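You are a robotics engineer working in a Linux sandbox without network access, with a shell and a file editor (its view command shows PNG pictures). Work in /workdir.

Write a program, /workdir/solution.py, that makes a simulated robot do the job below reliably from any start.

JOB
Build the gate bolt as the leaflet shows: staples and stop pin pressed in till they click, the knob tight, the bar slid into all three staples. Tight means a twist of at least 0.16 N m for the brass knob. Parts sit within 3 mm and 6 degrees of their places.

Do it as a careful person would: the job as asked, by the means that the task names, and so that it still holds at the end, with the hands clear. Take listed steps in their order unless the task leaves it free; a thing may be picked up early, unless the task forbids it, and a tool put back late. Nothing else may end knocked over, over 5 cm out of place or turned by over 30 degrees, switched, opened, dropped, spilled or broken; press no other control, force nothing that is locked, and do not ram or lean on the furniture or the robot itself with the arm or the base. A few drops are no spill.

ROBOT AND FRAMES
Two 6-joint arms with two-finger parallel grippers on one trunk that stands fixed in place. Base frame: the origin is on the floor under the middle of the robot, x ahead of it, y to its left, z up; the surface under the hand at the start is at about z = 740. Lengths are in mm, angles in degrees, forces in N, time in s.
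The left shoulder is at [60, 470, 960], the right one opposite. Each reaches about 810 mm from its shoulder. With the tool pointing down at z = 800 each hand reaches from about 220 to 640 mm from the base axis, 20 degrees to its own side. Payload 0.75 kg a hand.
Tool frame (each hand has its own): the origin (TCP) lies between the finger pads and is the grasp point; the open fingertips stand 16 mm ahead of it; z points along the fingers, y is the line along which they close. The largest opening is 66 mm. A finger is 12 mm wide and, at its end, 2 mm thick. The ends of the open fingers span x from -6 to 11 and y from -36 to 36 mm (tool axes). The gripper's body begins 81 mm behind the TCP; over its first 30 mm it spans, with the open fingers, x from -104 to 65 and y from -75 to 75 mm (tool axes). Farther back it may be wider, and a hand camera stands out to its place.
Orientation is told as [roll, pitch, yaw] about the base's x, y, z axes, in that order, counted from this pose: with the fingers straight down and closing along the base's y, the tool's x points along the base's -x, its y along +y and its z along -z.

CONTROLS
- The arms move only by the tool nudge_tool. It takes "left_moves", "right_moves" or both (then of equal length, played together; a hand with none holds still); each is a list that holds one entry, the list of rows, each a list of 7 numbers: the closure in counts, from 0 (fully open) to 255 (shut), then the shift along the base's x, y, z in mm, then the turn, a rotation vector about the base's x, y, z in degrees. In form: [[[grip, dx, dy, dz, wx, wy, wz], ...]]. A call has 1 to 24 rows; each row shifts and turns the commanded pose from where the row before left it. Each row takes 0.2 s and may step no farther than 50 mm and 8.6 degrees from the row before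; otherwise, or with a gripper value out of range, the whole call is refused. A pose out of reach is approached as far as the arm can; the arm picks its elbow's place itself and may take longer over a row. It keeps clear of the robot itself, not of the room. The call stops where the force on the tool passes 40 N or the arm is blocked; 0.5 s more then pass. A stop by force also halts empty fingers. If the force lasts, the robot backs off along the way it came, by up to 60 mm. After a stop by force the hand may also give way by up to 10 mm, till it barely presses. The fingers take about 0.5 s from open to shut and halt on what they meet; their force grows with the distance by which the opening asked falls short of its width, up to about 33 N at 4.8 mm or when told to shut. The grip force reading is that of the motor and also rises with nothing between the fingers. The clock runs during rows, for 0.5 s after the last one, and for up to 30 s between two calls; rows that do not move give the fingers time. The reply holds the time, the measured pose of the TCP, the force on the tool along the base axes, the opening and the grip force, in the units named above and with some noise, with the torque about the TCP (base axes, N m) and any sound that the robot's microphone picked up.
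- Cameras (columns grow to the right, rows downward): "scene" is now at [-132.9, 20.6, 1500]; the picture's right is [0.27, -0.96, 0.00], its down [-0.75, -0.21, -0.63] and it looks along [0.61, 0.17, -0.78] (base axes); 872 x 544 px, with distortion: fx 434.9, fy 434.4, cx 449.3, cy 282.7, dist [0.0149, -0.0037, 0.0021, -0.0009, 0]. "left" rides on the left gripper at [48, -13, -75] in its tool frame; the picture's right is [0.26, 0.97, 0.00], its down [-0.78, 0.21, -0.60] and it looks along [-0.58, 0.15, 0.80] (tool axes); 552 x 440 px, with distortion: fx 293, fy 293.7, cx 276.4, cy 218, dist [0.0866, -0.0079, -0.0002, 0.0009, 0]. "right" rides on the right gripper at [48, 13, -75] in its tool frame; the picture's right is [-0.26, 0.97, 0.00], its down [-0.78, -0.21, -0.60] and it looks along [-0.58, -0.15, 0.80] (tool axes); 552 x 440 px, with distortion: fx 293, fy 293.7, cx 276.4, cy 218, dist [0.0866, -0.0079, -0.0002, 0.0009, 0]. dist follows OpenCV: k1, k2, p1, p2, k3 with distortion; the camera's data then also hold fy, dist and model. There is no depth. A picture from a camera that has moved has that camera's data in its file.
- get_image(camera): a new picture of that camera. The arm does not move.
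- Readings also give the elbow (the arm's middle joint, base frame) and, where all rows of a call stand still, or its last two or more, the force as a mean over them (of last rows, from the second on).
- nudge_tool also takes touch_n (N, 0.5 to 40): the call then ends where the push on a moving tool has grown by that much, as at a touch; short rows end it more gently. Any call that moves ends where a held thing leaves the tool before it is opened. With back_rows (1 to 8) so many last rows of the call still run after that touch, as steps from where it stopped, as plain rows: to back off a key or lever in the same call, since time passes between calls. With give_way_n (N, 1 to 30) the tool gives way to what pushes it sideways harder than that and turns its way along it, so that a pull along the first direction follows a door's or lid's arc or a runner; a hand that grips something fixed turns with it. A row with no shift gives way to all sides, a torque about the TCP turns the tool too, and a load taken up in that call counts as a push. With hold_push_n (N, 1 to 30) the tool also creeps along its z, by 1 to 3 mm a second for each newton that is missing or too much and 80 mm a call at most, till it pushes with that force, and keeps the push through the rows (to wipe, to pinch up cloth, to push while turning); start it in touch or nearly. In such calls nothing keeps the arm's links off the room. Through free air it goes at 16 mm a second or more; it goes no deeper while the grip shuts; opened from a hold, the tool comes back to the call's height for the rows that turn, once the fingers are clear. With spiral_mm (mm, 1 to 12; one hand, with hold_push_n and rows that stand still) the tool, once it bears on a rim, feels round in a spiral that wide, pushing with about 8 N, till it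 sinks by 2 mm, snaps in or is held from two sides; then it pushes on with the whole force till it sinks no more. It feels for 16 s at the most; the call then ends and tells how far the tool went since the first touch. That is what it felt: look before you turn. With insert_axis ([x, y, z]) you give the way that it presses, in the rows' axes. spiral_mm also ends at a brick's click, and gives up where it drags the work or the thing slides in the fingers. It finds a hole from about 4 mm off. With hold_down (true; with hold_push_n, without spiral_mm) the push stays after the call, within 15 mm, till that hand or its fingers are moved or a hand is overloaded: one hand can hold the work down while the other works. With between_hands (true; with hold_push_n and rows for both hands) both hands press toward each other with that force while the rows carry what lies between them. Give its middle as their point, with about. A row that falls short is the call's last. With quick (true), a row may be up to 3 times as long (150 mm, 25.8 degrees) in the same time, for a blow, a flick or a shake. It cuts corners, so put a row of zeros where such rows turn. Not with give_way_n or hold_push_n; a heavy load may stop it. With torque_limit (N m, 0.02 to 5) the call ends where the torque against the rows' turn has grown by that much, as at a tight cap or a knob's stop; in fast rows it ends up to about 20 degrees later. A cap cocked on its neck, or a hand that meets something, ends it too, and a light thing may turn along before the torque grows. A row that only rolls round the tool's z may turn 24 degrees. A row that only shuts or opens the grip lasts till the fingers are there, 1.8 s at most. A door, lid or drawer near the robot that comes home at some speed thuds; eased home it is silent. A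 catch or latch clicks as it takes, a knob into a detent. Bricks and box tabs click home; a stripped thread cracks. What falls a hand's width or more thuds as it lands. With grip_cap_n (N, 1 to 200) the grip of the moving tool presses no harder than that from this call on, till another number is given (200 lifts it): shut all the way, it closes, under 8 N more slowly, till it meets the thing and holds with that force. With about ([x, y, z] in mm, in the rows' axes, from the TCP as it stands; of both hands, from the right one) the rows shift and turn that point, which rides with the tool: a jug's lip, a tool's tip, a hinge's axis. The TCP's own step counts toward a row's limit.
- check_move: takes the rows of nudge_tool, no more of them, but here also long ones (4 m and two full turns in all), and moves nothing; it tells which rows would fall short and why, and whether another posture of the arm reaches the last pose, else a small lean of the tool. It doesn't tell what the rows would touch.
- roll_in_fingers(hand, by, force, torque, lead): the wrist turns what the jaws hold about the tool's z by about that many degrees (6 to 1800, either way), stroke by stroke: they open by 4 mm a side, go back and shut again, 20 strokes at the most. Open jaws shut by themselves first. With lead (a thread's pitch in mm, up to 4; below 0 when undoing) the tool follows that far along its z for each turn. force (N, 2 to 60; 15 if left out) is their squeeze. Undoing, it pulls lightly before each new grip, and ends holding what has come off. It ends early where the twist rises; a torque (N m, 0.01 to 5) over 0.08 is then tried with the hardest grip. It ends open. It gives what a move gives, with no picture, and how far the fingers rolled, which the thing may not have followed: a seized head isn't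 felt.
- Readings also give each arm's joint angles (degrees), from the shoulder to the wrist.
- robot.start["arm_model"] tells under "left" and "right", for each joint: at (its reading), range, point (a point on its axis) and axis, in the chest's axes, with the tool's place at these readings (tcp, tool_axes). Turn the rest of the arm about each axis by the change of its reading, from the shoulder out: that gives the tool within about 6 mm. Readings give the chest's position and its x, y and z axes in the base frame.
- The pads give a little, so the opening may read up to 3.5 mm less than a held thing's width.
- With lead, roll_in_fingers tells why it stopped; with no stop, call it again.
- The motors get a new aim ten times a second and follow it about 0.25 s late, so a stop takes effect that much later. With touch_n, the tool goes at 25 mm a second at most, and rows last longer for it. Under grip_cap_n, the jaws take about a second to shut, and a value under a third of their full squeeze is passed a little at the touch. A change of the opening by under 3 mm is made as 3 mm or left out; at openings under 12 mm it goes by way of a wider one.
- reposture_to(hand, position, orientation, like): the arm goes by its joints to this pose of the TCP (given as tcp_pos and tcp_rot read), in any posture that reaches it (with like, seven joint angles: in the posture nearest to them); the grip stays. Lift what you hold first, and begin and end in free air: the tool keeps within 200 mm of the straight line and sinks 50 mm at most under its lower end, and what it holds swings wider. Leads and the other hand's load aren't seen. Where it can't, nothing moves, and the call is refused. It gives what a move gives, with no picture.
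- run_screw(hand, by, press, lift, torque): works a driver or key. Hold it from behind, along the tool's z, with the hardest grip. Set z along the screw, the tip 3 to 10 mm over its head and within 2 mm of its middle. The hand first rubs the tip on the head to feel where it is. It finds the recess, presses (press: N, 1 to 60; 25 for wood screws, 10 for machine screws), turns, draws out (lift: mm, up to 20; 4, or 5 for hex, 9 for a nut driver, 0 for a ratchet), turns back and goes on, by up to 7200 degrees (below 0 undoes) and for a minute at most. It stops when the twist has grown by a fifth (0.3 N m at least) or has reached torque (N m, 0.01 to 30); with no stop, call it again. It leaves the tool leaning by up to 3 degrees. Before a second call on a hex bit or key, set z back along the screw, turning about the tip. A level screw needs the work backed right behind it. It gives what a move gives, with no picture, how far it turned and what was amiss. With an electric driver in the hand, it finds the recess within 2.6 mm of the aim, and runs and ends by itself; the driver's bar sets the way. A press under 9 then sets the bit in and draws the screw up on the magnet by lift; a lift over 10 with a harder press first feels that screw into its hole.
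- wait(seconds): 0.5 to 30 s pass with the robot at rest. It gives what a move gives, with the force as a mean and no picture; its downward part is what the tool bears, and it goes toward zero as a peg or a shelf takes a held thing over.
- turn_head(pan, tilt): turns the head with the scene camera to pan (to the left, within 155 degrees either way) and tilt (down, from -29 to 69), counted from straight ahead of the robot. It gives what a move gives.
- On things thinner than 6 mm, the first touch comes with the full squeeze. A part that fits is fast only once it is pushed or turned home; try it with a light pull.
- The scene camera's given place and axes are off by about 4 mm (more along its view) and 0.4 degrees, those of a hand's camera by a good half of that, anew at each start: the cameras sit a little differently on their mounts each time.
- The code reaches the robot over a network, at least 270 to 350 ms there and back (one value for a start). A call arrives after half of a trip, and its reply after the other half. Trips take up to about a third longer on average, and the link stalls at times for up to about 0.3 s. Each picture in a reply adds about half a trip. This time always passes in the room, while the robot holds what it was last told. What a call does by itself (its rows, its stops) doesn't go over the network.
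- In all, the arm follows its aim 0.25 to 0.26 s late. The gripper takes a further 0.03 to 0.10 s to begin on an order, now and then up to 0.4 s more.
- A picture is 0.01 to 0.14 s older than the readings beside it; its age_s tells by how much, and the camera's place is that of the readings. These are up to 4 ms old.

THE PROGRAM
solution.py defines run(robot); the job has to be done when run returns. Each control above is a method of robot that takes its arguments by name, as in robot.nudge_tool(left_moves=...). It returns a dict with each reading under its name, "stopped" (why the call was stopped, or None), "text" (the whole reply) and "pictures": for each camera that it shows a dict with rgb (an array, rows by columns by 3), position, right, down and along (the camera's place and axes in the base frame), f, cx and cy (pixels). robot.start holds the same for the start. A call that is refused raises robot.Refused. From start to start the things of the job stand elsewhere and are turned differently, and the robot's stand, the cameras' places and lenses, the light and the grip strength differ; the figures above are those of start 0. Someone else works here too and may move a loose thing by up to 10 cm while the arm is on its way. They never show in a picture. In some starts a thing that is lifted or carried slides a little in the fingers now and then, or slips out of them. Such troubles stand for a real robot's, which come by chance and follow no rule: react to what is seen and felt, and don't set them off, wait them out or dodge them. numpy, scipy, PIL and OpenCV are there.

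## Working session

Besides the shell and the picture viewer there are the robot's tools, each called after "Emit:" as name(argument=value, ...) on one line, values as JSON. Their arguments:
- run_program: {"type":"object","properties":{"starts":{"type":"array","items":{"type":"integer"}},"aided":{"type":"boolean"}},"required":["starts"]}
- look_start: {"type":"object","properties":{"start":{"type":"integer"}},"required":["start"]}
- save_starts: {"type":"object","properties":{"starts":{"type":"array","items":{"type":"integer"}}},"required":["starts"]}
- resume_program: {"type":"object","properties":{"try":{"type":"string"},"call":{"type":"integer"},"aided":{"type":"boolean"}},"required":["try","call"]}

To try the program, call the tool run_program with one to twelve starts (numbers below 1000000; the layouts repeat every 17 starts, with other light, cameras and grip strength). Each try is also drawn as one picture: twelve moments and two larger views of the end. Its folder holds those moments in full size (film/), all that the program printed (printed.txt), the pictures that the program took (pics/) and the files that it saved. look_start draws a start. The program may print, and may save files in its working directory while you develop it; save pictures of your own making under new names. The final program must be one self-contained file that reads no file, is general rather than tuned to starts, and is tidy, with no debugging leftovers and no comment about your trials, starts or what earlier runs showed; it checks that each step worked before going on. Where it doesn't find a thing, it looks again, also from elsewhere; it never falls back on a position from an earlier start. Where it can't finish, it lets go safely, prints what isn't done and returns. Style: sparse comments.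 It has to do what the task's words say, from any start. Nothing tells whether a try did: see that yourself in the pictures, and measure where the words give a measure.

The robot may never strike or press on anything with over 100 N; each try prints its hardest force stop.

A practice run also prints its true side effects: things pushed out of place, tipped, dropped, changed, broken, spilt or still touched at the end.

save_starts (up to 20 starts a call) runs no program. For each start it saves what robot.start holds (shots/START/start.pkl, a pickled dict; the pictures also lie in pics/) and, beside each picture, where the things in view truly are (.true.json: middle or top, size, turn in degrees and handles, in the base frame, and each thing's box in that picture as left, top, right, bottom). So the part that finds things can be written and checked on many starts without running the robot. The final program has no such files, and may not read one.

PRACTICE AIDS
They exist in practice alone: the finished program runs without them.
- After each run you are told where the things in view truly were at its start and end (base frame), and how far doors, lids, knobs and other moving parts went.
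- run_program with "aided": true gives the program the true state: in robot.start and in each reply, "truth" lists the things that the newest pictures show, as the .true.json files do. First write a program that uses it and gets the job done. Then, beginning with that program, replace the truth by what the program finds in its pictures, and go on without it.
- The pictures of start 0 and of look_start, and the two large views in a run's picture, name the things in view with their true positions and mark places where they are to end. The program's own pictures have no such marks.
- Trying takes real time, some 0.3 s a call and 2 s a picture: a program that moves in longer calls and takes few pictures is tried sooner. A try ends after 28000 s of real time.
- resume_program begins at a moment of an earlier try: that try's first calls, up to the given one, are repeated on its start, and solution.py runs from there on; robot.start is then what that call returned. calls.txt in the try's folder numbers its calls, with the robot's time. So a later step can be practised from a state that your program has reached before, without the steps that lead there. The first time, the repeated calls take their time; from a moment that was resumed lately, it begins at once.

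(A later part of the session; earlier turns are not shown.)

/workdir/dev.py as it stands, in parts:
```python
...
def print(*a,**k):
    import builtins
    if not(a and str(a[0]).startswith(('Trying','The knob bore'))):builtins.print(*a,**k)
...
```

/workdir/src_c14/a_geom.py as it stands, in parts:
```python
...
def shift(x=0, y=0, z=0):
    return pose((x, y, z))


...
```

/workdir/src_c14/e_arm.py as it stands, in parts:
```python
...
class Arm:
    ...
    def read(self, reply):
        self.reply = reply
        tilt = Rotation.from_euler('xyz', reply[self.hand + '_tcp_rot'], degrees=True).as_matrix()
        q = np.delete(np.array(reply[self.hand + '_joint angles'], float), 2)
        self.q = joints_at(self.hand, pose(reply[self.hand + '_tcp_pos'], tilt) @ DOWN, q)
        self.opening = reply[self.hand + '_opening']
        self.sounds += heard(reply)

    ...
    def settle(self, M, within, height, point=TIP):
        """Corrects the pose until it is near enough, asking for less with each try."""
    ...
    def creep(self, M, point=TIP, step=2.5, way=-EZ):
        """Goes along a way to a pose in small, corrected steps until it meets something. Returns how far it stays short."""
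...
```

```bash
cd /workdir && W=200 ./L 066_start193 'open_to|fit\[' | awk '$1 ~ /^(59[0-9]|60[0-9]|61[0-9]|62[0-5])(-|$)/ || /\*\*\* 6[01]/' | cut -c1-200 | head -24; echo; W=170 ./L 066_start183 'open_to|send|travel|settle|let_go|plan_move' | awk '/TROUBLE 1233/{f=1} f' | grep -v 'fit\[\(6\|9\)\]' | head -90
```

```text
596 > press [102. 0. 23.2] 25
  597-598 travel @[559.6 188.6 847.6] q[ 29. 57. 38. 2. 85. 152.] t1444.9 
  599-603 settle @[558.2 188.6 819.4] 1.00 2 [ 3.5 0. 16.2] miss [ 0.7 0.4 -1.8 0.4 -0.7 0.1] F[-12.4, 5.1, -1.0] 
  603-609 creep @[558.2 188.6 808.9] [ 3.5 0. 16.2] => -0.41 miss [-0.1 -0.4 0.3 0.7 0.2 0.2] F[14.5, -8.6, -1.3] 
      *** 612 ['heard: snap'] None
      *** 613 [] stopped in row 2 (left hand): the force on the tool passed its limit at 40 N (the readings are from after the stop); the commanded pose is now the measured one
596-614 press => (0.02,True) 
614 > fetch bar[339 308 746] (@[-163. 0. 11.]) 
    615-616 travel @[354.1 290.8 848.3] q[ 26. 19. 106. 13. 69. 22.] t1480.8 
    617-618 travel @[380. 324.3 841. ] q[ 12. 29. 101. 27. 78. -3.] t1484.1 
    619-619 find_bore left bar[336 309 746] (View,View) => @[336. 308.9 746. ] 
  614-619 examine bar[339 308 746] => bar[336 309 746] cpu1.9
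  619 > pick left bar[336 309 746] grip(z[ 0. 0. -1.],o32,w1.00) @[0. 0. 6.]
    620-621 travel @[336.1 305.4 798.7] q[ 31. 14. 127. 2. 38. -59.] t1492.3 
    622-622 confirm View bar[336 309 746] 
    622-623 settle @[335.9 305.4 774.9] 1.50 3 miss [-0.9 -1.1 -1. -0.1 0.4 0.1] F[1.2, 0.3, 0.6] 
    623-627 creep @[335.9 305.4 761.9] [ 3.5 0. 16.2] 4.50 [-0. 0. -1.] => -0.35 miss [ 0.7 -0.4 0.2 -0. -0.1 0.1] F[0.1, -0.7, -1.7] 
  619-629 pick 
614-629 fetch => @[-163. 0. 11.] cpu2.4

TROUBLE 1233 press_the_stop_pin_in the right arm was stopped: stopped in row 11 (right hand): the held thing left the tool; the commanded pose is now the measured one
1233 > recover
  1236-1239 review 
      fit[47]x13 s=0.97 n=106 d= [-0.2 0.5 0. 0. -0. 0. ]
  1239 > seek pin[340 21 748]
    1241-1245 examine pin[342 35 748] => pin[341 35 748] cpu2.9
        fit[5]x28 s=0.30 n=161 d= [-0.3 -0.7 0.3 -0. -0. -1. ]
        fit[2]x28 s=0.76 n=98 d= [ -0.5 0.8 0.3 0. -0. -34.1]
  1239-1245 seek cpu3.2
1233-1245 recover cpu4.0
1245 > fetch pin[341 35 748] 
  1245-1249 examine pin[341 35 748] => pin[340 35 748] cpu3.1
      fit[5]x28 s=0.40 n=131 d= [-0.3 -0.2 -0.1 0.1 0. 28.9]
      fit[2]x28 s=0.87 n=95 d= [-0.3 -0. -0.1 0. 0. -0.6]
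  1249 > move pin[340 35 748] (grip(z[ 0.77 0. -0.64],o32,w1.00),grip(z[ 0.77 0. -0.64],o24,w0.80))
    1249 > pick left pin[340 35 748] grip(z[1. 0. 0.],o32,w1.00) @[-3. 0. 8.]
      1252-1252 confirm View pin[341 35 748] 
          fit[2]x1 s=0.97 n=68 d= [ 0.2 0.1 0.1 0. -0. 0.8]
      1253-1258 creep @[349.1 33.7 760.3] [ 3.5 0. 16.2] 4.50 [ 0. 0. -1.] => -1.61 miss [ 0.2 -0.4 2.1 0.2 0.5 0.4] F[5.6, -7.6, -1.0] 
    1249-1265 pick 
    1265 > put_down left @[339. 66. 740.]
      1267-1271 creep @[343. 73. 759.5] => -0.03 miss [-0.4 0.8 -0.1 0.3 0.1 -0.1] F[-1.8, 4.3, -0.4] 
    1265-1273 put_down 
  1249-1273 move => True cpu5.5
  1273-1278 examine pin[339 66 748] => pin[339 65 748] cpu2.6
      fit[5]x28 s=0.30 n=140 d= [-0.3 -0.2 -0.6 0.1 0.1 15.3]
      fit[2]x28 s=0.82 n=99 d= [-0.1 -0.2 -0.1 0. -0. 25.2]
  1278 > pick left pin[339 65 748] grip(z[ 0.77 0. -0.64],o32,w1.00) @[-3. 0. 8.]
    1281-1281 confirm View pin[339 65 748] 
        fit[2]x1 s=0.87 n=69 d= [-0. -0. -0. 0. 0. 0.5]
    1282-1286 creep @[347.2 79.5 757. ] [ 3.5 0. 16.2] 4.50 [-0. 0. -1.] => -1.35 miss [ 1.3 -1.1 1.3 -0.3 0.3 0.1] F[3.1, -1.4, -1.1] 
  1278-1289 pick 
1245-1289 fetch => @[-125. 0. 0.] cpu11.7
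1289 > insert @[-125. 0. 0.] 14 9.50 5
     see_board s=0.95 [-0.2 0.4 -0.3 -0. -0.1 0.1]
  1293-1294 sight 
      fit[2]x6 s=0.82 n=53 d= [-0.3 0.9 0.6 6.9 2.9 -0. ]
      fit[47]x6 s=0.95 n=138 d= [ 0.3 0.4 -0.3 -0.1 -0. 0.1]
  1298-1306 creep @[470.9 389. 792.3] [19.9 0.1 27.9] => 0.28 miss [-0.5 -0.3 -0.3 -0. 0.5 -0.3] F[-3.8, 0.4, 2.5] 
1289-1306 insert 
1308 > press [-125. 0. 19.7] 37
   see_board s=0.77 [ 0.1 -0.2 0. -0. -0. -0. ]
      *** 1326 ['heard: snap'] None
  1313-1327 creep @[474.2 377.7 805.3] [ 3.5 0. 16.2] => -2.04 miss [ 0. -0.7 2. 0.2 -0.2 0.1] F[-0.6, 0.6, 7.8] 
1308-1335 press => (-1.11,False) 
1335 > press [-125. 0. 19.7] 37
   see_board s=0.91 [ 0.1 -0.3 -0.1 -0. -0. 0. ]
  1343-1348 creep @[473.9 384.5 805.2] [ 3.5 0. 16.2] => 0.19 miss [ 0.3 0.4 -0.3 0.1 -0.3 0. ] F[1.6, -0.9, -1.7] 
1335-1352 press => (-9.34,False) 
1352 > press [-125. 0. 19.7] 37
   see_board s=0.91 [-0. 0.4 0.3 0. 0. 0.1]
  1358-1363 creep @[472.2 384.1 805.5] [ 3.5 0. 16.2] => -1.02 miss [ 0.2 -0. 0.9 0.3 0.3 0.1] F[4.4, -0.7, -0.3] 
1352-1367 press => (-10.49,False) 
1367 > press [-125. 0. 19.7] 37
   see_board s=0.88 [-0.2 -0. 0.4 0. 0. 0.2]
  1373-1377 creep @[475.3 384.2 806. ] [ 3.5 0. 16.2] => 0.13 miss [ 0.2 -0.3 -0.2 -0.4 0.1 -0.2] F[1.9, 0.9, -1.1] 
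1367-1381 press => (-9.52,False) 
TROUBLE 1381 press_the_stop_pin_in the pin does not click home
1381 > recover
  1384-1386 review 
      fit[47]x13 s=0.89 n=107 d= [-0.6 0. -0.1 0. -0. -0.4]
  1386 > seek pin[473 381 772]
    1389-1397 examine pin[473 381 772] => pin[477 382 771] cpu10.1
        fit[47]x109 s=0.83 n=566 d= [-0.2 -0.2 -0.1 -0. -0.1 -0.3]
        fit[5]x109 s=0.31 n=125 d= [ 3.4 -0.5 6. -16.7 2.1 -1.7]
        fit[2]x109 s=0.72 n=72 d= [ 5.4 4.6 13.5 1.4 -14.7 1. ]
  1386-1397 seek cpu11.2
1381-1397 recover cpu12.2
1397 > fetch pin[477 382 771] 
  1397-1405 examine pin[477 382 771] => pin[473 382 770] cpu8.3
      fit[47]x109 s=0.92 n=403 d= [-0.2 0.2 -0.3 -0. 0. 0. ]
      fit[5]x109 s=0.28 n=138 d= [-1. -1.7 -1.9 3.5 4.6 4.4]
      fit[2]x109 s=0.80 n=71 d= [-0.1 0.1 0.1 0.5 0.2 -1.1]
1397-1405 fetch cpu8.5
1405 > press [-125. 0. 19.7] 37
   see_board s=0.75 [ 0.2 0.1 0.1 0. -0. -0. ]
  1410-1416 creep @[472.1 378.3 805.4] [ 3.5 0. 16.2] => 0.39 miss [ 0.5 -0.7 -0.2 -0.1 -0.5 0.1] F[-2.1, 0.4, -0.6] 
1405-1424 press => (-2.19,False) 
1424 > press [-125. 0. 19.7] 37
   see_board s=0.76 [-0.1 0.1 -0.1 0. -0. -0. ]
  1427-1433 creep @[474. 378. 805.2] [ 3.5 0. 16.2] => -0.77 miss [ 0.7 -0.1 1. -0.4 -0.2 0.1] F[7.0, -2.1, -2.2] 
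1424-1441 press => (-2.17,False) 
1441 > press [-125. 0. 19.7] 37
   see_board s=0.85 [ 0. 0. 0.1 0. -0. 0.1]
  1444-1451 creep @[475.6 378.4 805.3] [ 3.5 0. 16.2] => -2.02 miss [ 0.7 -0.4 2.1 -0.2 -0.1 -0. ] F[6.4, -0.6, -0.8] 
1441-1459 press => (-1.94,False) 
BUILT
=== ck end 1459
```

```bash
cd /workdir && ls && grep -n "def press" -A70 src/l_build.py
```

```text
I
L
S
__pycache__
arm1.py
ba.py
build.sh
chk.py
crop.py
data
dev.py
final_054.py
kin.py
lib0.py
log.txt
mont.py
pics
plot.py
runs
shots
smoke.py
solution.py
src
src_c10
src_c11
src_c12
src_c13
src_c14
src_c4
src_c5
src_c6
src_c7
src_c8
src_c9
src_old
start0
t1.pkl
t1.py
t2.pkl
t2.py
t3.pkl
t3.py
t4.py
t5.py
t8.pkl
v
vis0.py
vis1.py
89:    def press(self, place, hardest):
90-        """Presses with the shut fingers on a place of the board until something clicks.
91-        Returns how high above it they then are, and whether it did click."""
92-        arm, top = self.builder, apply(self.board.pose, place)
93-        G = self.plan_touch(arm, top)
94-        if G is None:
95-            raise Trouble('there is no room to press')
96-        point, relative = apply(inv(G), top), inv(self.board.pose) @ G
97-        self.shunned.append(shift(z=5) @ G)
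98-        self.use(arm).open_to(0)
99-        arm.travel(shift(z=40) @ G, self.things)
100-        self.see_board(arm.look())
101-        G = self.board.pose @ relative
102-        arm.settle(shift(z=12) @ G, 1.0, 2, point)
103-        arm.creep(shift(z=1.5) @ G, point)
104-        free, before = arm.bias, len(self.sounds)
105-        for force in range(7, hardest + 1, 6):
106-            here = shift(z=-arm.miss(G, point)[2]) @ G
107-            aim = arm.trim(here, point, np.array([2, 2, 1, 3, 3, 3])) + arm.lean(-force * EZ, point)
108-            if arm.send([(arm.aim + aim) / 2, aim], still=4) or self.sounds[before:] or arm.miss(G, point)[2] > 4:
109-                break
110-        height = -arm.miss(G, point)[2]
111-        arm.relax(free)
112-        arm.rise(30)
113-        return height, any('snap' in sound or 'click' in sound for sound in self.sounds[before:])
114-
115:    def press_home(self, name, x, tries=3):
116-        """A part that does not click may be home already; then its height tells."""
117-        part, seat = self.built[x, name]
118-        for n in range(4):
119-            height, clicked = self.press(apply(seat, (0, 0, part.hi[:, 2].max())), 37 if name == 'pin' else 25 + 3 * n)
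120-            if clicked or (n + 1 >= tries and -3 < height < 1.2):
121-                return
122-        if height < 0:
123-            self.lost.append(part.at(self.board.pose @ self.built.pop((x, name))[1]))
124-            self.reshape_board()
125-        raise Trouble(f'the {name} does not click home')
126-
127-    def start_bar(self):
128-        """Guides the bar through the first staple, its nose down on the plate, until the plate can bear it."""
129-        arm, bar = self.builder, self.named('bar')[0]
130-        at = lambda x, height, y=0: self.over(shift(x, y, 11) @ turn(y=2), height)
131-        started = [shift(x, 0, 11) for x in range(-140, 50, 3)]
132-        if self.seat_of(bar, started) is not None:
133-            with contextlib.suppress(Trouble):
134-                return self.see_bar(bar, BORE)
135-        if self.fetch(bar, [shift(-163, 0, 11)], started) is None:
136-            return
137-        arm.travel(at(-163, 40), self.things)
138-        arm.settle(at(-163, 16), 1.5, 2.5)
139-        self.sight()
140-        nose, way = apply(arm.hold, (87, 0, 0)), self.board.pose[:3, 0]
141-        arm.settle(at(-163, 6), 0.8, 1.0, nose)
142-        for y in (0, 0, 0.8, -0.8, 1.6, -1.6):
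143-            arm.settle(at(-161, 2.6, y), 0.7, 0.7, nose)
144-            if arm.creep(at(-136, 2.6, y), nose, 2.5, way) < 6:
145-                break
146-        else:
147-            arm.settle(at(-165, 3), 1.5, 1.5, nose)
148-            raise Trouble('the bar does not enter the staple')
149-        try:
150-            for x, height in ((-116, 1.8), (-98, 1.2), (-80, 0.8)):
151-                arm.creep(at(x, height, y), TIP, 5, way)
152-        finally:
153-            self.release(arm)
154-        arm.rise(40)
155-        self.see_bar(bar, BORE)
156-
157-    def see_bar(self, bar, feature):
158-        """Measures by its bore or its knob how far the bar is slid in."""
159-        x, views = (inv(self.board.pose) @ bar.pose)[0, 3], []
160-        for _ in range(2):
161-            views.append(self.view_of(self.builder, apply(bar.pose, (BORE_X, 0, 6)), unlike=views))
162-        self.see_board(*[view.without(placed(BAR + feature, bar.pose), 3) for view in views])
163-        B = self.board.pose
164-        A = adjoint(pose(r=B[:3, :3]))
165-        doubt = A @ np.diag([4, 0.8, 0.1, 0.1, 0.1, 0.1]) ** 2 @ A.T
166-        found = best_fit(fit(views, feature, B @ shift(x + d, 0, 11), doubt, (7, 5, 3, 2)) for d in (0, 5, -5, 10, -10))
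167-        if found.score < 0.45:
168-            raise Trouble('the bar is not where it was put')
169-        bar.pose = found.pose
170-        return (inv(B) @ bar.pose)[0, 3]
171-
172-    def slide(self, bar, stroke):
173-        """Pushes the bar at one end with the shut fingers, so that it finds its own way through the staples."""
174-        arm, way = self.builder, self.board.pose[:3, 0] * np.sign(stroke)
175-        end = apply(bar.pose, (-95 * np.sign(stroke), 0, -1.5))
176-        options = []
177-        for sign, tilt in itertools.product((1, -1), range(-16, 33, 8)):
178-            across = np.cross(EZ, way)
179-            G = grasp(end, rot(-across * tilt) @ -EZ, across * sign)
180-            lead = ((apply(G, PUSHER) - end) @ way).max()
181-            options.append((pose(-way * (lead + 5)) @ G, 1 - abs(tilt - 10) / 60))
182-        ends = lambda G: (G, pose(way * (abs(stroke) + 5)) @ G)
183-        choice = best_of(options, lambda o: o[1] * min(arm.ease(*ends(o[0])), 14),
184-                         lambda o: o[1] * (8 + min(self.leeway(G, 0, bar) for G in ends(o[0]))))
185-        if choice is None:
```

```bash
cd /workdir && cat src/l_build.py | sed -n 1,88p; sed -n 185,420p src/l_build.py; cat build.sh
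```

```text
# Twists on the knob beyond the wrist's own friction, in N m: the one aimed at and the least that counts as tight.
FIRM, TIGHT = 0.28, 0.19


class Job(Staging):
    def __init__(self, robot):
        super().__init__(robot)
        self.todo, self.built, self.troubled = list(self.steps()), {}, False
        self.destined, self.wipes = (None, None), 0

    def over(self, seat, height):
        return shift(z=height) @ self.board.pose @ seat @ inv(self.builder.hold)

    def sight(self):
        arm = self.builder
        view = arm.look()
        self.see_hold(arm, view)
        self.see_board(view.without(placed(arm.part.shape, view.tool @ arm.hold), 4))

    def insert(self, seat, touch, enough, deep, floor=-10):
        """Lowers the held part into its seat. The heights above the seat are: first contact, safe to let go, lowest aim
        and lowest possible. The camera judges depth least well, so further tries go nearer and farther."""
        arm = self.builder
        arm.travel(self.over(seat, touch + 28), self.things)
        for offset in (0, 1.6, -1.6, 0, 3.2, -3.2):
            arm.settle(self.over(seat, touch + 10), 2, 3)
            self.sight()
            if min(arm.ease(self.over(seat, enough)), self.leeway(self.over(seat, enough), arm.opening)) < -5:
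                raise Trouble(f'the {arm.part.name} has swung too far in the fingers')
            point = apply(arm.hold, (0, 0, arm.part.lo[:, 2].min()))
            ray = (apply(arm.tool, point) - apply(arm.tool, MOUNT[arm.hand][:3, 3])) * [1, 1, 0]
            aside = pose(offset * ray / norm(ray))
            arm.settle(aside @ self.over(seat, touch + 3), 0.7, 1.5, point)
            if floor < deep + arm.creep(aside @ self.over(seat, deep), point) < enough:
                return
            arm.rise(10)
        raise Trouble(f'the {arm.part.name} does not go in')

    def build_in(self, part, seat):
        """Counts a part as belonging to the board from now on."""
        self.things = self.besides(part)
        self.built[seat[0, 3], part.name] = part, seat
        self.reshape_board()

    def reshape_board(self):
        self.board.reshape(BOARD + [piece for part, seat in self.built.values() for piece in placed(part.shape, seat)])

    def put_in(self, part, seats, heights):
        seat = self.fetch(part, seats, seats)
        if seat is None:
            return self.seat_of(part, seats)
        self.destined = part, seat
        self.insert(seat, *heights)
        self.release(self.builder)
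        self.builder.rise(25, 15)
        return seat

    def lay_plate(self, name, x):
        if not self.built and max(gap(self.brought, self.board.pose)) > 8:
            self.bring_board()
        part = self.named(name)[0]
        seat = self.put_in(part, [shift(x) @ turn(z=yaw) for yaw in (0, 180)], (8.6, 3.3, 0))
        self.locate(part)
        if self.seat_of(part, [seat, seat @ turn(z=180)]) is None:
            raise Trouble(f'the {name} does not lie on its pegs')
        self.build_in(part, seat)

    def stand_in(self, name, seats, heights):
        def effort(part):
            if self.seat_of(part, seats) is not None:
                return 0
            return norm(part.centre - shoulder(self.builder.hand)) + 300 * (not self.plan_mount(part, self.seatings(part, seats)))

        part = min(self.named(name), key=effort)
        self.build_in(part, self.put_in(part, seats, heights))

    def fit_staple(self, x):
        if (x, 'staple') not in self.built:
            self.stand_in('staple', [shift(x, 0, 5) @ turn(z=yaw) for yaw in (0, 180)], (16, 12, 7))
        self.press_home('staple', x)

    def fit_pin(self):
        if (PIN_X, 'pin') not in self.built:
            self.stand_in('pin', [shift(PIN_X) @ turn(z=yaw) for yaw in range(0, 360, 15)], (14, 9.5, 5))
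        self.press_home('pin', PIN_X)

        if choice is None:
            raise Trouble('the bar is out of reach')
        G = choice[0]
        arm.open_to(0)
        arm.travel(shift(z=30) @ G, self.things)
        with self.trying(G):
            self.reach_down(arm, G)
        free = arm.bias
        bar.pose = pose(way * (arm.shove(G, way, abs(stroke) + 5) - 5)) @ bar.pose
        arm.bias = free
        arm.follow(arm.line(pose(-5 * way) @ arm.tool))
        arm.rise(30)

    def slide_home(self, feature):
        bar, extra, last = self.named('bar')[0], 0, 0
        for n in range(7):
            stroke = BAR_X - self.see_bar(bar, feature)
            if abs(stroke) < 1 + 0.2 * n:
                return
            extra, last = min(extra + abs(stroke) / 2, 1.5) if stroke * last > 0 else 0, stroke
            self.slide(bar, stroke + (0.8 + extra) * np.sign(stroke))
        raise Trouble('the bar does not slide home')

    def bore(self):
        return inv(self.board.pose) @ self.named('bar')[0].pose @ shift(BORE_X, 0, 6)

    def fit_knob(self):
        knob = self.named('knob')[0]
        if self.knob_height(knob) > 8.5:
            self.put_in(knob, [self.bore() @ turn(z=yaw) for yaw in range(0, 360, 15)], (7, 6.85, 3, 4))
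            if self.knob_height(knob) > 8.5:
                raise Trouble('the knob does not stand in the bore')
        self.tighten(knob)
        if self.knob_height(knob) > 2.5:
            raise Trouble('the knob is not down on the bar')

    def knob_height(self, knob):
        """Measures how high the knob stands in the bore. Out of it, its height counts as endless."""
        bar, seat, views = self.named('bar')[0], self.board.pose @ self.bore(), []
        while len(views) < 4 and norm(knob.centre - seat[:3, 3]) < 30:
            for _ in range(2):
                views.append(self.view_of(self.builder, apply(seat, (0, 0, 20)), unlike=views))
            self.see_board(*[view.without(bar.solid + knob.solid, 3) for view in views[-2:]])
            found = best_fit(fit(views[-2:], KNOB, seat @ shift(z=z), [2.5, 2.5, 3, 3, 3, 0.1]) for z in (0, 5))
            off = untwist(inv(seat) @ found.pose)
            if found.score > 0.6 and norm(off[:2]) < 6 and norm(off[3:5]) < 12 and off[2] > -2.5:
                knob.pose, bar.pose = found.pose, bar.pose @ shift(off[0])
                return off[2]
        return np.inf

    def twist_reading(self):
        return self.builder.reply[self.builder.hand + '_moment'][2]

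    def tighten(self, knob):
        """Screws the knob in from above, a wrist's turn at a time."""
        arm, frictions = self.builder, []
        spin, middle = SIDE[arm.hand] * np.eye(6)[5], np.zeros(3)
        seat = (self.board.pose @ self.bore())[2, 3]
        for _ in range(14):
            G = pose(apply(knob.pose, (0, 0, 10)) + TIP[2] * EZ, DOWN[:3, :3])
            if arm.ease(G @ turn(z=-arm.joints(G) @ spin)) < 0:
                raise Trouble('the knob is out of reach')
            G = G @ turn(z=-158 - arm.joints(G) @ spin)
            arm.open_to(42)
            if norm(arm.miss(G, middle)[:3]) > 8:
                arm.travel(shift(z=30) @ G, self.things)
            else:
                arm.follow(arm.line(shift(z=14) @ arm.tool))
                arm.follow(arm.sweep(arm.q - (158 + arm.q @ spin) * spin))
            arm.settle(G, 0.7, 1.2, middle)
            arm.send([arm.aim + 3 * spin], still=3)
            frictions.append(self.twist_reading())
            arm.open_to(0)
            if not 21 < arm.opening < 29:
                raise Trouble('the grip on the knob failed')
            arm.send([arm.aim + arm.lean(-4 * EZ)])
            start, borne = arm.q @ spin, self.turn_knob(spin, np.median(frictions))
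            knob.pose = shift(z=max(seat - knob.pose[2, 3], (start - arm.q @ spin) / 360)) @ knob.pose
            if borne > TIGHT:
                break
        else:
            raise Trouble('the knob does not get tight')
        print(f'The knob bore a twist of {borne:.2f} N m.')
        arm.open_to(42)
        arm.rise(40)

    def turn_knob(self, spin, friction):
        """One stroke, in small steps once the knob resists. Returns the greatest twist that it bore."""
        arm, peak, small = self.builder, 0, 0
        while arm.aim @ spin < 155 and peak < FIRM:
            if small:
                arm.send([arm.aim + spin], still=4)
                small -= 1
                peak = max(peak, self.twist_reading() - friction)
            else:
                stopped = arm.send([arm.aim + a * spin for a in np.arange(4, min(80, 160 - arm.aim @ spin), 4)], torque_limit=0.1)
                small = 18 * bool(stopped or self.twist_reading() - friction > 0.11)
            if arm.opening < 21:
                raise Trouble('the knob has left the fingers')
            if small == 1 and peak > TIGHT:
                break
        return peak

    def attempt(self, step, *args):
        for _ in range(14):
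            try:
                if self.troubled:
                    self.recover()
                return step(*args)
            except (Trouble, self.robot.Refused) as trouble:
                print(f'Trying again, as {trouble}.')
                self.troubled = True
        raise Trouble('it went wrong too often')

    def recover(self):
        for arm in self.arms:
            self.let_go(arm)
        if self.surveyed:
            before = self.board.pose
            self.review()
            for part in self.things:
                if part.carry and (abs(apply(inv(before), part.centre) - 25 * EZ) < (150, 58, 25)).all():
                    part.pose = self.board.pose @ inv(before) @ part.pose
            try:
                self.seek(*map(copy.copy, self.lost))
            except Trouble:
                if self.built and any(part.name in SMALL for part in self.lost) and not self.feel_seat():
                    self.wipe()
                raise
            if self.fumbled:
                self.disentangle(self.fumbled[-1])
        self.troubled = False

    def feel_seat(self):
        """A small part that was lost over its seat may have dropped into it. Then it clicks home under the fingers."""
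        part, seat = self.destined
        clicked = part in self.lost and self.press(apply(seat, (0, 0, part.hi[:, 2].max())), 25)[1]
        if clicked:
            self.lost.remove(part)
            self.build_in(part, seat)
        return clicked

    def wipe(self):
        """Steel does not show on steel, so whatever may lie on the plates is pushed off them, each time in another direction."""
        side, self.wipes = (0, 1, -1)[self.wipes % 3], self.wipes + 1
        if side:
            strokes = [((x, -33 * side, 12), (x, 47 * side, 12)) for x in np.linspace(-77.5, 124.5, 10)]
        else:
            first = max([x + 22 for x, name in self.built if name == 'staple'], default=-95)
            strokes = [((first, y, 12), (140, y, 12)) for y in (9, -9)]
        for stroke in strokes:
            self.brush(*apply(self.board.pose, np.array(stroke)))

    def brush(self, start, end):
        """Draws the shut fingers from one point to another, if there is room, until they meet resistance."""
        arm, length = self.use(self.builder), norm(end - start)
        way = (end - start) / length
        path = lambda grip: [pose(way * d) @ grip.pose for d in np.arange(0, length + 1, 8)]
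        grip = best_of([grip for across in (way, np.cross(EZ, way)) for grip in grips(start, -EZ, across, 0, LEANS[:7], (0,))],
                       lambda grip: grip.weight * min(arm.ease(*path(grip)[::2]), 10),
                       lambda grip: grip.weight * min(self.leeway(G, 0) for G in path(grip)))
        if grip:
            arm.open_to(0)
            arm.travel(shift(z=25) @ grip.pose, self.things)
            with contextlib.suppress(Trouble):
                self.reach_down(arm, grip.pose)
                for G in path(grip)[1:]:
                    arm.follow(arm.line(G, 4))
                    if arm.miss(G)[:3] @ way > 4:
                        break
            arm.rise(25)

    def steps(self):
        yield 'find the board', self.survey
        yield 'find the parts', self.seek
        yield 'choose an arm', self.choose_builder
        yield 'bring the board within reach', self.bring_board
        yield 'lay the back plate on its pegs', self.lay_plate, 'back plate', -10
        yield 'lay the keeper plate on its pegs', self.lay_plate, 'keeper plate', 102
        for n, x in enumerate(STAPLE_X, 1):
            yield f'press staple {n} in', self.fit_staple, x
        yield 'start the bar', self.start_bar
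        yield 'slide the bar in', self.slide_home, BORE
        yield 'screw the knob in', self.fit_knob
        yield 'bring the bar back to its place', self.slide_home, placed(KNOB, shift(BORE_X, 0, 6))
        yield 'press the stop pin in', self.fit_pin

    def build(self):
        while self.todo:
            self.attempt(*self.todo[0][1:])
            self.todo.pop(0)
            if any('pop' in sound for sound in self.sounds):
                self.todo[:0] = [(f'press the {name} home again', self.press_home, name, x, 1)
                                 for x, name in self.built if name in SMALL]
            for memory in (self.sounds, self.shunned, self.fruitless, self.fumbled):
                memory.clear()

    def withdraw(self):
        for arm in self.arms:
            try:
                self.let_go(arm)
                self.park(arm)
            except (Trouble, self.robot.Refused) as trouble:
                print(f'The {arm.hand} hand is not parked, as {trouble}.')


def run(robot):
    job = Job(robot)
    try:
        job.build()
        print('The gate bolt is built.')
    except Exception as trouble:
        print(f'Giving up, as {trouble}. Not done:', ', '.join(step[0] for step in job.todo) + '.')
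    finally:
        job.withdraw()
#!/bin/bash
# build.sh dev | final
cd /workdir
if [ "$1" = dev ]; then printf "import sys;sys.path.insert(0,'/workdir')\nfrom dev import *\ndef run(robot):go(robot$2)\n" > solution.py
else cat src/*.py > solution.py; fi
python3 smoke.py
```

```bash
cd /workdir && cat src/j_job.py
```

```text
def plain_grips(part):
    """Grips from above on a part as it happens to lie, and how to set it down so that it falls onto its usual side."""
    X, found = apply(part.pose, part.corners), []
    for axis, askew, aside in itertools.product(part.pose[:3, :3].T, (0, 20, -20), (0, 12, -12)):
        across = rot(askew * EZ) @ np.r_[axis[:2], 0] / (norm(axis[:2]) + 1e-9)
        width = np.ptp(X @ across)
        point = np.r_[part.centre[:2], max(part.centre[2] - 2, X[:, 2].max() - 11)] + aside * np.cross(EZ, across)
        if norm(axis[:2]) > 0.6 and width < 50 and part.gaps(point + 2 * EZ + np.outer(range(-25, 26), across)).min() < 0:
            weight = (0.4 - width / 250 - abs(askew) / 200) * (0.5 if aside else 1)
            found += [grip._replace(pose=inv(part.pose) @ grip.pose)
                      for grip in grips(point, -EZ, across, width, LEANS, (6, 3.5), weight, 3)]
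    up = part.lying[:3, :3] @ part.pose[2, :3]
    tilt, axis = angle(up, EZ), np.cross(up, EZ)
    landing = pose(r=axis / (norm(axis) + 1e-9) * min(tilt, max(tilt - 42, 15))) @ part.lying if tilt < 120 else turn(x=180)
    return found, shift(z=1 - apply(landing, part.corners)[:, 2].min()) @ landing


class Handling(Survey):
    """One arm builds. The other only brings things within its reach."""

    def __init__(self, robot):
        super().__init__(robot)
        self.shunned, self.fumbled = collections.deque(maxlen=4), []

    @contextlib.contextmanager
    def trying(self, M):
        """A pose at which something goes wrong is shunned for a while."""
        self.shunned.append(M)
        yield
        self.shunned.pop()

    def leeway(self, M, opening, part=None):
        """How much room the hand has at a pose and on its way down to it. Zero is the least that will do."""
        if any(max(gap(M, other)) < 6 for other in self.shunned):
            return -10
        things = self.besides(part)
        tips = clearance(spread([above(M, z) for z in (2, 12)], finger_points(opening)), things, table=False)
        return min(3 * (tips - 1.5), clearance(spread([M, above(M, 30)], BODY), things) - 7)

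    def see_hold(self, arm, view):
        """Measures how the part sits in the fingers. They keep it centred, but it can slide and swing between them."""
        M, tips = view.tool @ arm.hold, view.tool @ pose(TIP)
        A = adjoint(pose(tips[:3, 3] - M[:3, 3], tips[:3, :3]))
        if arm.part.name in LEANING:
            rounds, doubt, enough = [[(0, 0, 0)]], [1.5, 0.4, 1.5, 1, 3, 1], 0.35
        else:
            rounds, doubt, enough = [[(0, 0, swing) for swing in (0, 8, -8, 16, -16)]], [2.5, 0.4, 2.5, 1, 8, 1], 0.58
        for slips in rounds + [itertools.product((0, 4, -4), (0, 4, -4), (0, 12, -12, 24, -24))]:
            starts = [tips @ shift(x, 0, z) @ turn(y=swing) @ inv(tips) @ M for x, z, swing in slips]
            found = max((fit([view], arm.part.shape, start, A @ np.diag(doubt) ** 2 @ A.T) for start in starts),
                        key=lambda found: found.score - 0.005 * gap(found.pose, M)[1])
            if found.score > enough:
                arm.hold = inv(view.tool) @ found.pose
                return
            enough = max(enough, 0.6)
        raise Trouble(f'the {arm.part.name} has slid in the fingers')

    def reach_down(self, arm, G):
        arm.settle(above(G, 14), 1.5, 3)
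        if arm.creep(above(G, 1), TIP, 4.5, (G - above(G, 1))[:3, 3]) > 1.5:
            raise Trouble('something is in the way of the fingers')
        arm.settle(G, 1.0, 0.8)

    def pick(self, arm, part, grip, landing):
        self.fumbled.append(part)
        self.use(arm).open_to(grip.opening)
        arm.travel(above(part.pose @ grip.pose, 38), self.things)
        with self.trying(part.pose @ grip.pose):
            self.confirm(arm.look(), part)
            G = part.pose @ grip.pose
            self.reach_down(arm, G)
            off = untwist(pose(-TIP) @ inv(arm.tool) @ G @ pose(TIP)) * [1, 0, 1, 0, 1, 0]
            arm.open_to(0)
            if not max(grip.width - 4.5 if landing is part.lying else 0, EMPTY) < arm.opening < grip.width + 2:
                raise Trouble(f'the grip on the {part.name} failed')
        arm.part, arm.hold = part, pose(TIP) @ twist(off) @ pose(-TIP) @ inv(grip.pose)
        arm.taken = grip, landing
        self.things.remove(part)
        self.fumbled.clear()
        if part.name == 'bar':
            self.unthread(arm)
        arm.rise(35)

    def unthread(self, arm):
        """Draws the held bar back until no staple is over it."""
        X = apply(inv(self.board.pose) @ arm.tool @ arm.hold, arm.part.skin)
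        if (abs(X - (STAPLE_X[0], 0, 11)) < (14, 10, 10)).all(1).any():
            way = -self.board.pose[:3, 0]
            level = shift(z=self.board.pose[2, 3] + 13 - apply(arm.tool, arm.hold[:3, 3])[2]) @ arm.tool
            arm.creep(pose(way * (X[:, 0].max() - STAPLE_X[0] + 13)) @ level, TIP, 5, way)

    def release(self, arm, by=9):
        part, arm.part = arm.part, None
        part.pose = arm.tool @ arm.hold
        self.things.append(part)
        arm.open_to(arm.opening + by)

    def put_down(self, arm, place, by=9):
        part, G = arm.part, place @ arm.taken[1] @ inv(arm.hold)
        arm.travel(shift(z=25) @ G, self.things)
        arm.settle(shift(z=5) @ G, 2, 2)
        arm.creep(G)
        self.release(arm, by)
        part.pose = place @ part.lying
        if arm.taken[1] is not part.lying:
            arm.rise(0, 22)
        arm.rise(35)

    def seatings(self, part, seats):
        """The pairs of grip and seat with which the builder can put a part in, each with its merit."""
        arm, found = self.builder, []
        for grip, seat in itertools.product(part.mount, seats):
            G = shift(z=4) @ self.board.pose @ seat @ grip.pose
            ease = min(arm.ease(G, shift(z=30) @ G), 18)
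            if ease > 0:
                found.append((min(ease, self.leeway(G, grip.width + 8, part)), grip, seat))
        return [option for option in found if option[0] > 0]

    def plan_mount(self, part, seatings):
        """The seating whose grip also takes the part from where it lies."""
        return best_of(seatings, lambda o: o[1].weight * min(o[0], self.builder.ease(part.pose @ o[1].pose) - 2),
                       lambda o: o[1].weight * self.leeway(part.pose @ o[1].pose, o[1].opening, part))

    def takes(self, part):
        """The ways to take a part with either arm: their merit, the arm, the grip and the pose in which to set it down."""
        plain, landing = plain_grips(part)
        options = [(grip, part.lying) for grip in part.carry]
        options += [(grip, landing) for grip in plain if angle((landing @ grip.pose)[:3, 2], -EZ) < 55]
        found = []
        for arm, (grip, landing) in itertools.product(self.arms, options):
            ease = min(arm.ease(part.pose @ grip.pose), 16)
            if ease > 0:
                found.append((min(ease, self.leeway(part.pose @ grip.pose, grip.opening, part)), arm, grip, landing))
        return sorted((take for take in found if take[0] > 0), key=lambda take: -take[0] * take[2].weight)[:16]

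    def plan_move(self, part, takes, ready=(), keep_free=()):
        """One of the takes and a free place on the table, if `ready` grips are given a place where the builder can use one."""
        others = self.besides(part)
        near = lambda arm, x, y: abs(x + 1j * y - flat(shoulder(arm.hand))) < 720
        places = [pose((x, y, TABLE), (0, 0, yaw)) for x in range(295, 600, 22) for y in range(-660, 661, 22)
                  if any(near(take[1], x, y) for take in takes) and (near(self.builder, x, y) or not ready)
                  for yaw in range(0, 360, 30)]
        usable = lambda M: [(self.builder.ease(M @ grip.pose) - 4, grip) for grip in ready]
        places = [(M, max([min(ease, 16) for ease, _ in usable(M @ part.lying)], default=16)) for M in places]
        places = [place for place in places if place[1] > 0]

        @functools.cache
        def room(k):
            M = places[k][0] @ part.lying
            free = self.free_space(apply(M, part.skin), [*others, *keep_free]) - 12
            if free <= 0 or not ready:
                return free
            return min(free, max(self.leeway(M @ grip.pose, grip.opening, part) for ease, grip in usable(M) if ease > 0))

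        def weight(grip, k):
            return grip.weight / (1 + gap(places[k][0], part.pose)[0] / 2000)

        def bound(option):
            (merit, arm, grip, landing), k = option
            return weight(grip, k) * min(merit, places[k][1], arm.ease(places[k][0] @ landing @ grip.pose))

        def exact(option):
            (_, _, grip, landing), k = option
            if room(k) <= 0:
                return 0
            return weight(grip, k) * min(room(k), self.leeway(places[k][0] @ landing @ grip.pose, grip.width + 9, part))

        choice = best_of(itertools.product(takes, range(len(places))), bound, exact)
        return choice and (*choice[0][1:], places[choice[1]][0])

    def move(self, part, ready, keep_free=()):
        """Lays a part where it suits the `ready` grips, else nearer to the builder, else just out of the way."""
        takes = self.takes(part)
        if not takes:
            self.drag(part)
            return True
        plan = self.plan_move(part, takes, ready, keep_free)
        if not plan and all(take[1] is not self.builder for take in takes):
            plan = self.plan_move(part, takes, part.carry[:20:2], keep_free)
        if not plan and keep_free:
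            plan = self.plan_move(part, takes, (), keep_free)
        if plan:
            arm, grip, landing, place = plan
            self.pick(arm, part, grip, landing)
            self.put_down(arm, place)
        return bool(plan)

    def plan_touch(self, arm, top, part=None, way=(0, 0, 0)):
        """A pose with the shut fingers on a point, from which they can go a way, as upright as the arm and the room allow."""
        options = []
        for yaw, tilt in itertools.product(range(0, 360, 30), (0, 8, -8, 16, -16, 24, -24, 32, -32)):
            x, y, z = (rot(yaw * EZ) @ rot(tilt * EX)).T
            G = grasp(top - 4 * np.sign(tilt) * y, -z, x)
            if arm.ease(G, pose(way) @ G) > 0:
                options.append((G, 1 - abs(tilt) / 50))
        choice = best_of(options, lambda o: o[1] * min(arm.ease(o[0]), 18) / (1 + norm(arm.solve(o[0]) - arm.q) / 2000),
                         lambda o: o[1] * self.leeway(shift(z=5) @ o[0], 0, part))
        return choice and choice[0]

    def drag(self, part):
        """Draws a part that no grip can take into the open, under the shut fingers."""
        arm, X = self.nearer_arm(part.centre), apply(part.pose, part.skin)
        near = X[norm((X - part.centre)[:, :2], axis=1) < 25]
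        top = np.r_[part.centre[:2], near[:, 2].max()]
        room = lambda X: min(self.free_space(X, self.besides(part)), 30)
        way = max((rot(a * EZ) @ EX * 40 for a in range(0, 360, 20)),
                  key=lambda way: 2 * room(X + way / 4) + room(near + way) + room(X + way) - norm(top + way - shoulder(arm.hand)) / 20)
        G = self.plan_touch(arm, top, part, way)
        if G is None:
            raise Trouble(f'the fingers find no hold on the {part.name}')
        point = apply(inv(G), top)
        self.use(arm).open_to(0)
        arm.travel(shift(z=30) @ G, self.things)
        arm.settle(shift(z=8) @ G, 1, 2, point)
        arm.creep(shift(z=-3) @ G, point)
        push = arm.lean(-(18 if part.name in LEANING else 9) * EZ, point)
        arm.send([arm.aim + q - arm.q + push for q in [arm.q] + arm.line(pose(way) @ arm.tool, 3)], still=2)
        part.pose = pose(0.45 * way) @ part.pose
        arm.rise(35)

    def disentangle(self, part):
        """When a part keeps eluding the fingers, a neighbour may have moved into their way. If that is not it, it is drawn aside."""
        if self.fumbled.count(part) == 2:
            for other in self.besides(part):
                if other.carry and other.distance(apply(part.pose, part.skin)) < 50:
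                    with contextlib.suppress(Trouble):
                        self.locate(other)
                    self.things, self.lost = self.things + self.lost, []
        elif self.fumbled.count(part) > 3 and part in self.things:
            self.fumbled.clear()
            self.locate(part)
            self.drag(part)

    def turn_over(self, bar):
        """No grip can turn a bar that lies on its bore far enough, so it is tipped off the side of the board or the rack."""
        def bound(option):
            (merit, arm, grip, landing), place, below = option
            G = place @ landing @ grip.pose
            return grip.weight * min(merit, arm.ease(G, pose(below.mean(0) - place[:3, 3]) @ G))

        def exact(option):
            (_, _, grip, landing), place, below = option
            return grip.weight * min(self.free_space(below, self.besides(bar)), self.leeway(place @ landing @ grip.pose, 50, bar))

        edges = [support.pose @ turn(z=side) @ shift(x, *support.hi[0, 1:]) for support in self.blocks()
                 for side in (0, 180) for x in sorted(range(-75, 76, 25), key=abs)]
        choice = best_of([(take, edge @ shift(y=5) @ turn(z=yaw), apply(edge, lattice(-100, 100, 15, 55, -15, -14)))
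                          for take in self.takes(bar) for edge in edges for yaw in (0, 180)], bound, exact)
        if choice:
            (_, arm, grip, landing), place, below = choice
            self.pick(arm, bar, grip, landing)
            self.put_down(arm, place, 32)
            bar.pose = pose(((below.mean(0) + place[:3, 3]) / 2 * [1, 1, 0] + TABLE * EZ), place[:3, :3]) @ bar.lying
        return bool(choice)

    def make_room(self, part):
        """Takes another part away from where both arms reach. If there is none, the part itself is shifted."""
        inside = [other for other in self.besides(part) if other.carry and MIDWAY.distance(apply(other.pose, other.skin)) < 10]
        for other in sorted(inside, key=lambda other: norm(other.centre - MIDWAY.centre)):
            self.locate(other)
            if self.takes(other) and self.move(other, other.mount[:2], [MIDWAY]):
                return
        self.drag(part)

    def seat_of(self, part, seats):
        """The seat in which a part stands, perhaps not yet all the way down."""
        for seat in seats:
            off = untwist(inv(self.board.pose @ seat) @ part.pose)
            upright = norm(off[3:]) < (4 if part.name in LEANING else 14)
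            if upright and norm(off[:2]) < 3 and off[2] < (2.5 if part.name in LEANING else 9):
                return seat

    def fetch(self, part, seats, done):
        """Takes a part in the builder's hand, if need be after laying it elsewhere. Returns the seat that suits the grip,
        or nothing if the part turns out to be in one of the places in `done`."""
        seatings = sorted(self.seatings(part, seats), key=lambda option: -option[0] * option[1].weight)
        if not seatings:
            raise Trouble(f'the place of the {part.name} is out of reach')
        for _ in range(8):
            self.locate(part)
            if self.seat_of(part, done) is not None:
                return None
            plan = self.plan_mount(part, seatings)
            if plan:
                self.pick(self.builder, part, plan[1], part.lying)
                return plan[2]
            if part.name == 'bar' and part.pose[2, 2] < -0.9 and self.turn_over(part):
                continue
            if not self.move(part, list({id(grip): grip for _, grip, _ in seatings}.values())[:3]):
                self.make_room(part)
        raise Trouble(f'there is no good grip on the {part.name}')

    def let_go(self, arm):
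        """Leaves a hand empty and clear of the things: what it still holds is laid on the table."""
        arm.send([], still=3)
        part = arm.part
        if part and arm.opening > EMPTY:
            arm.rise(30)
            part.pose = arm.tool @ arm.hold
            plan = self.plan_move(part, [(16, arm, *arm.taken)])
            if not plan:
                raise Trouble(f'there is no room to lay the {part.name} down')
            self.put_down(arm, plan[3])
        elif part:
            part.pose, arm.part = part.laid_at((arm.tool @ arm.hold)[:, 3]).pose, None
            self.lost.append(part)
        if arm.tip[2] < TABLE + 85:
            if arm.opening > EMPTY:
                arm.open_to(arm.opening + 9)
            arm.rise(45)
```

```bash
cd /tmp && python3 - <<'E'
from ed import sub
import inspect
print(inspect.getsource(sub))
E
cd /workdir && python3 - <<'E'
p='src/l_build.py'
s=open(p).read()
old="""        G = self.board.pose @ relative
        arm.settle(shift(z=12) @ G, 1.0, 2, point)
        arm.creep(shift(z=1.5) @ G, point)
        free, before = arm.bias, len(self.sounds)
"""
new="""        G, before = self.board.pose @ relative, len(self.sounds)
        arm.settle(shift(z=12) @ G, 1.0, 2, point)
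        arm.creep(shift(z=1.5) @ G, point)
        free = arm.bias
"""
assert old in s
open(p,'w').write(s.replace(old,new))
E
python3 /tmp/lint.py; ./build.sh final; wc solution.py; cat smoke.py; cat chk.py
```

```text
def sub(f,a,b,n=1):
    p='/workdir/src/'+f if not f.startswith('/') else f
    s=open(p).read();assert a in s,(f,a[:70]);open(p,'w').write(s.replace(a,b) if n==0 else s.replace(a,b,n))

unused globals ['run']
unused methods []
unused attrs set()
2236 lines {120: 52, 130: 2, 140: 0, 150: 0}
smoke ok 8
  2235  14189 110148 solution.py
import os,pickle,runpy,sys,shutil
os.makedirs('/tmp/smoke',exist_ok=True);os.chdir('/tmp/smoke')
if os.path.exists('log.txt'):os.remove('log.txt')
class Done(BaseException):pass
class R:
    start=pickle.load(open('/workdir/shots/3/start.pkl','rb'));n=0
    class Refused(Exception):pass
    def __getattr__(s,k):
        def f(**a):
            R.n+=1
            if R.n>6:raise Done
            return dict(R.start,stopped=None)
        return f
try:runpy.run_path('/workdir/solution.py')['run'](R())
except Done:print('smoke ok',R.n)
# usage: lines "start bx by byaw | back x y | keeper | bar | s s s | knob | pin"
import sys,numpy as np
for l in sys.stdin:
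    n=[float(x) for x in l.split()]
    if not n:continue
    z=(np.array(n[4::2])+1j*np.array(n[5::2])-complex(n[1],n[2]))*np.exp(-1j*np.radians(n[3]))
    z=np.r_[z[:3],np.sort_complex(z[3:6]),z[6:]];e=abs(z-np.array([-10,102,20,-55,35,102,2,-125]))
    print(int(n[0]),e.round(1),'worst',e.max().round(1))
```

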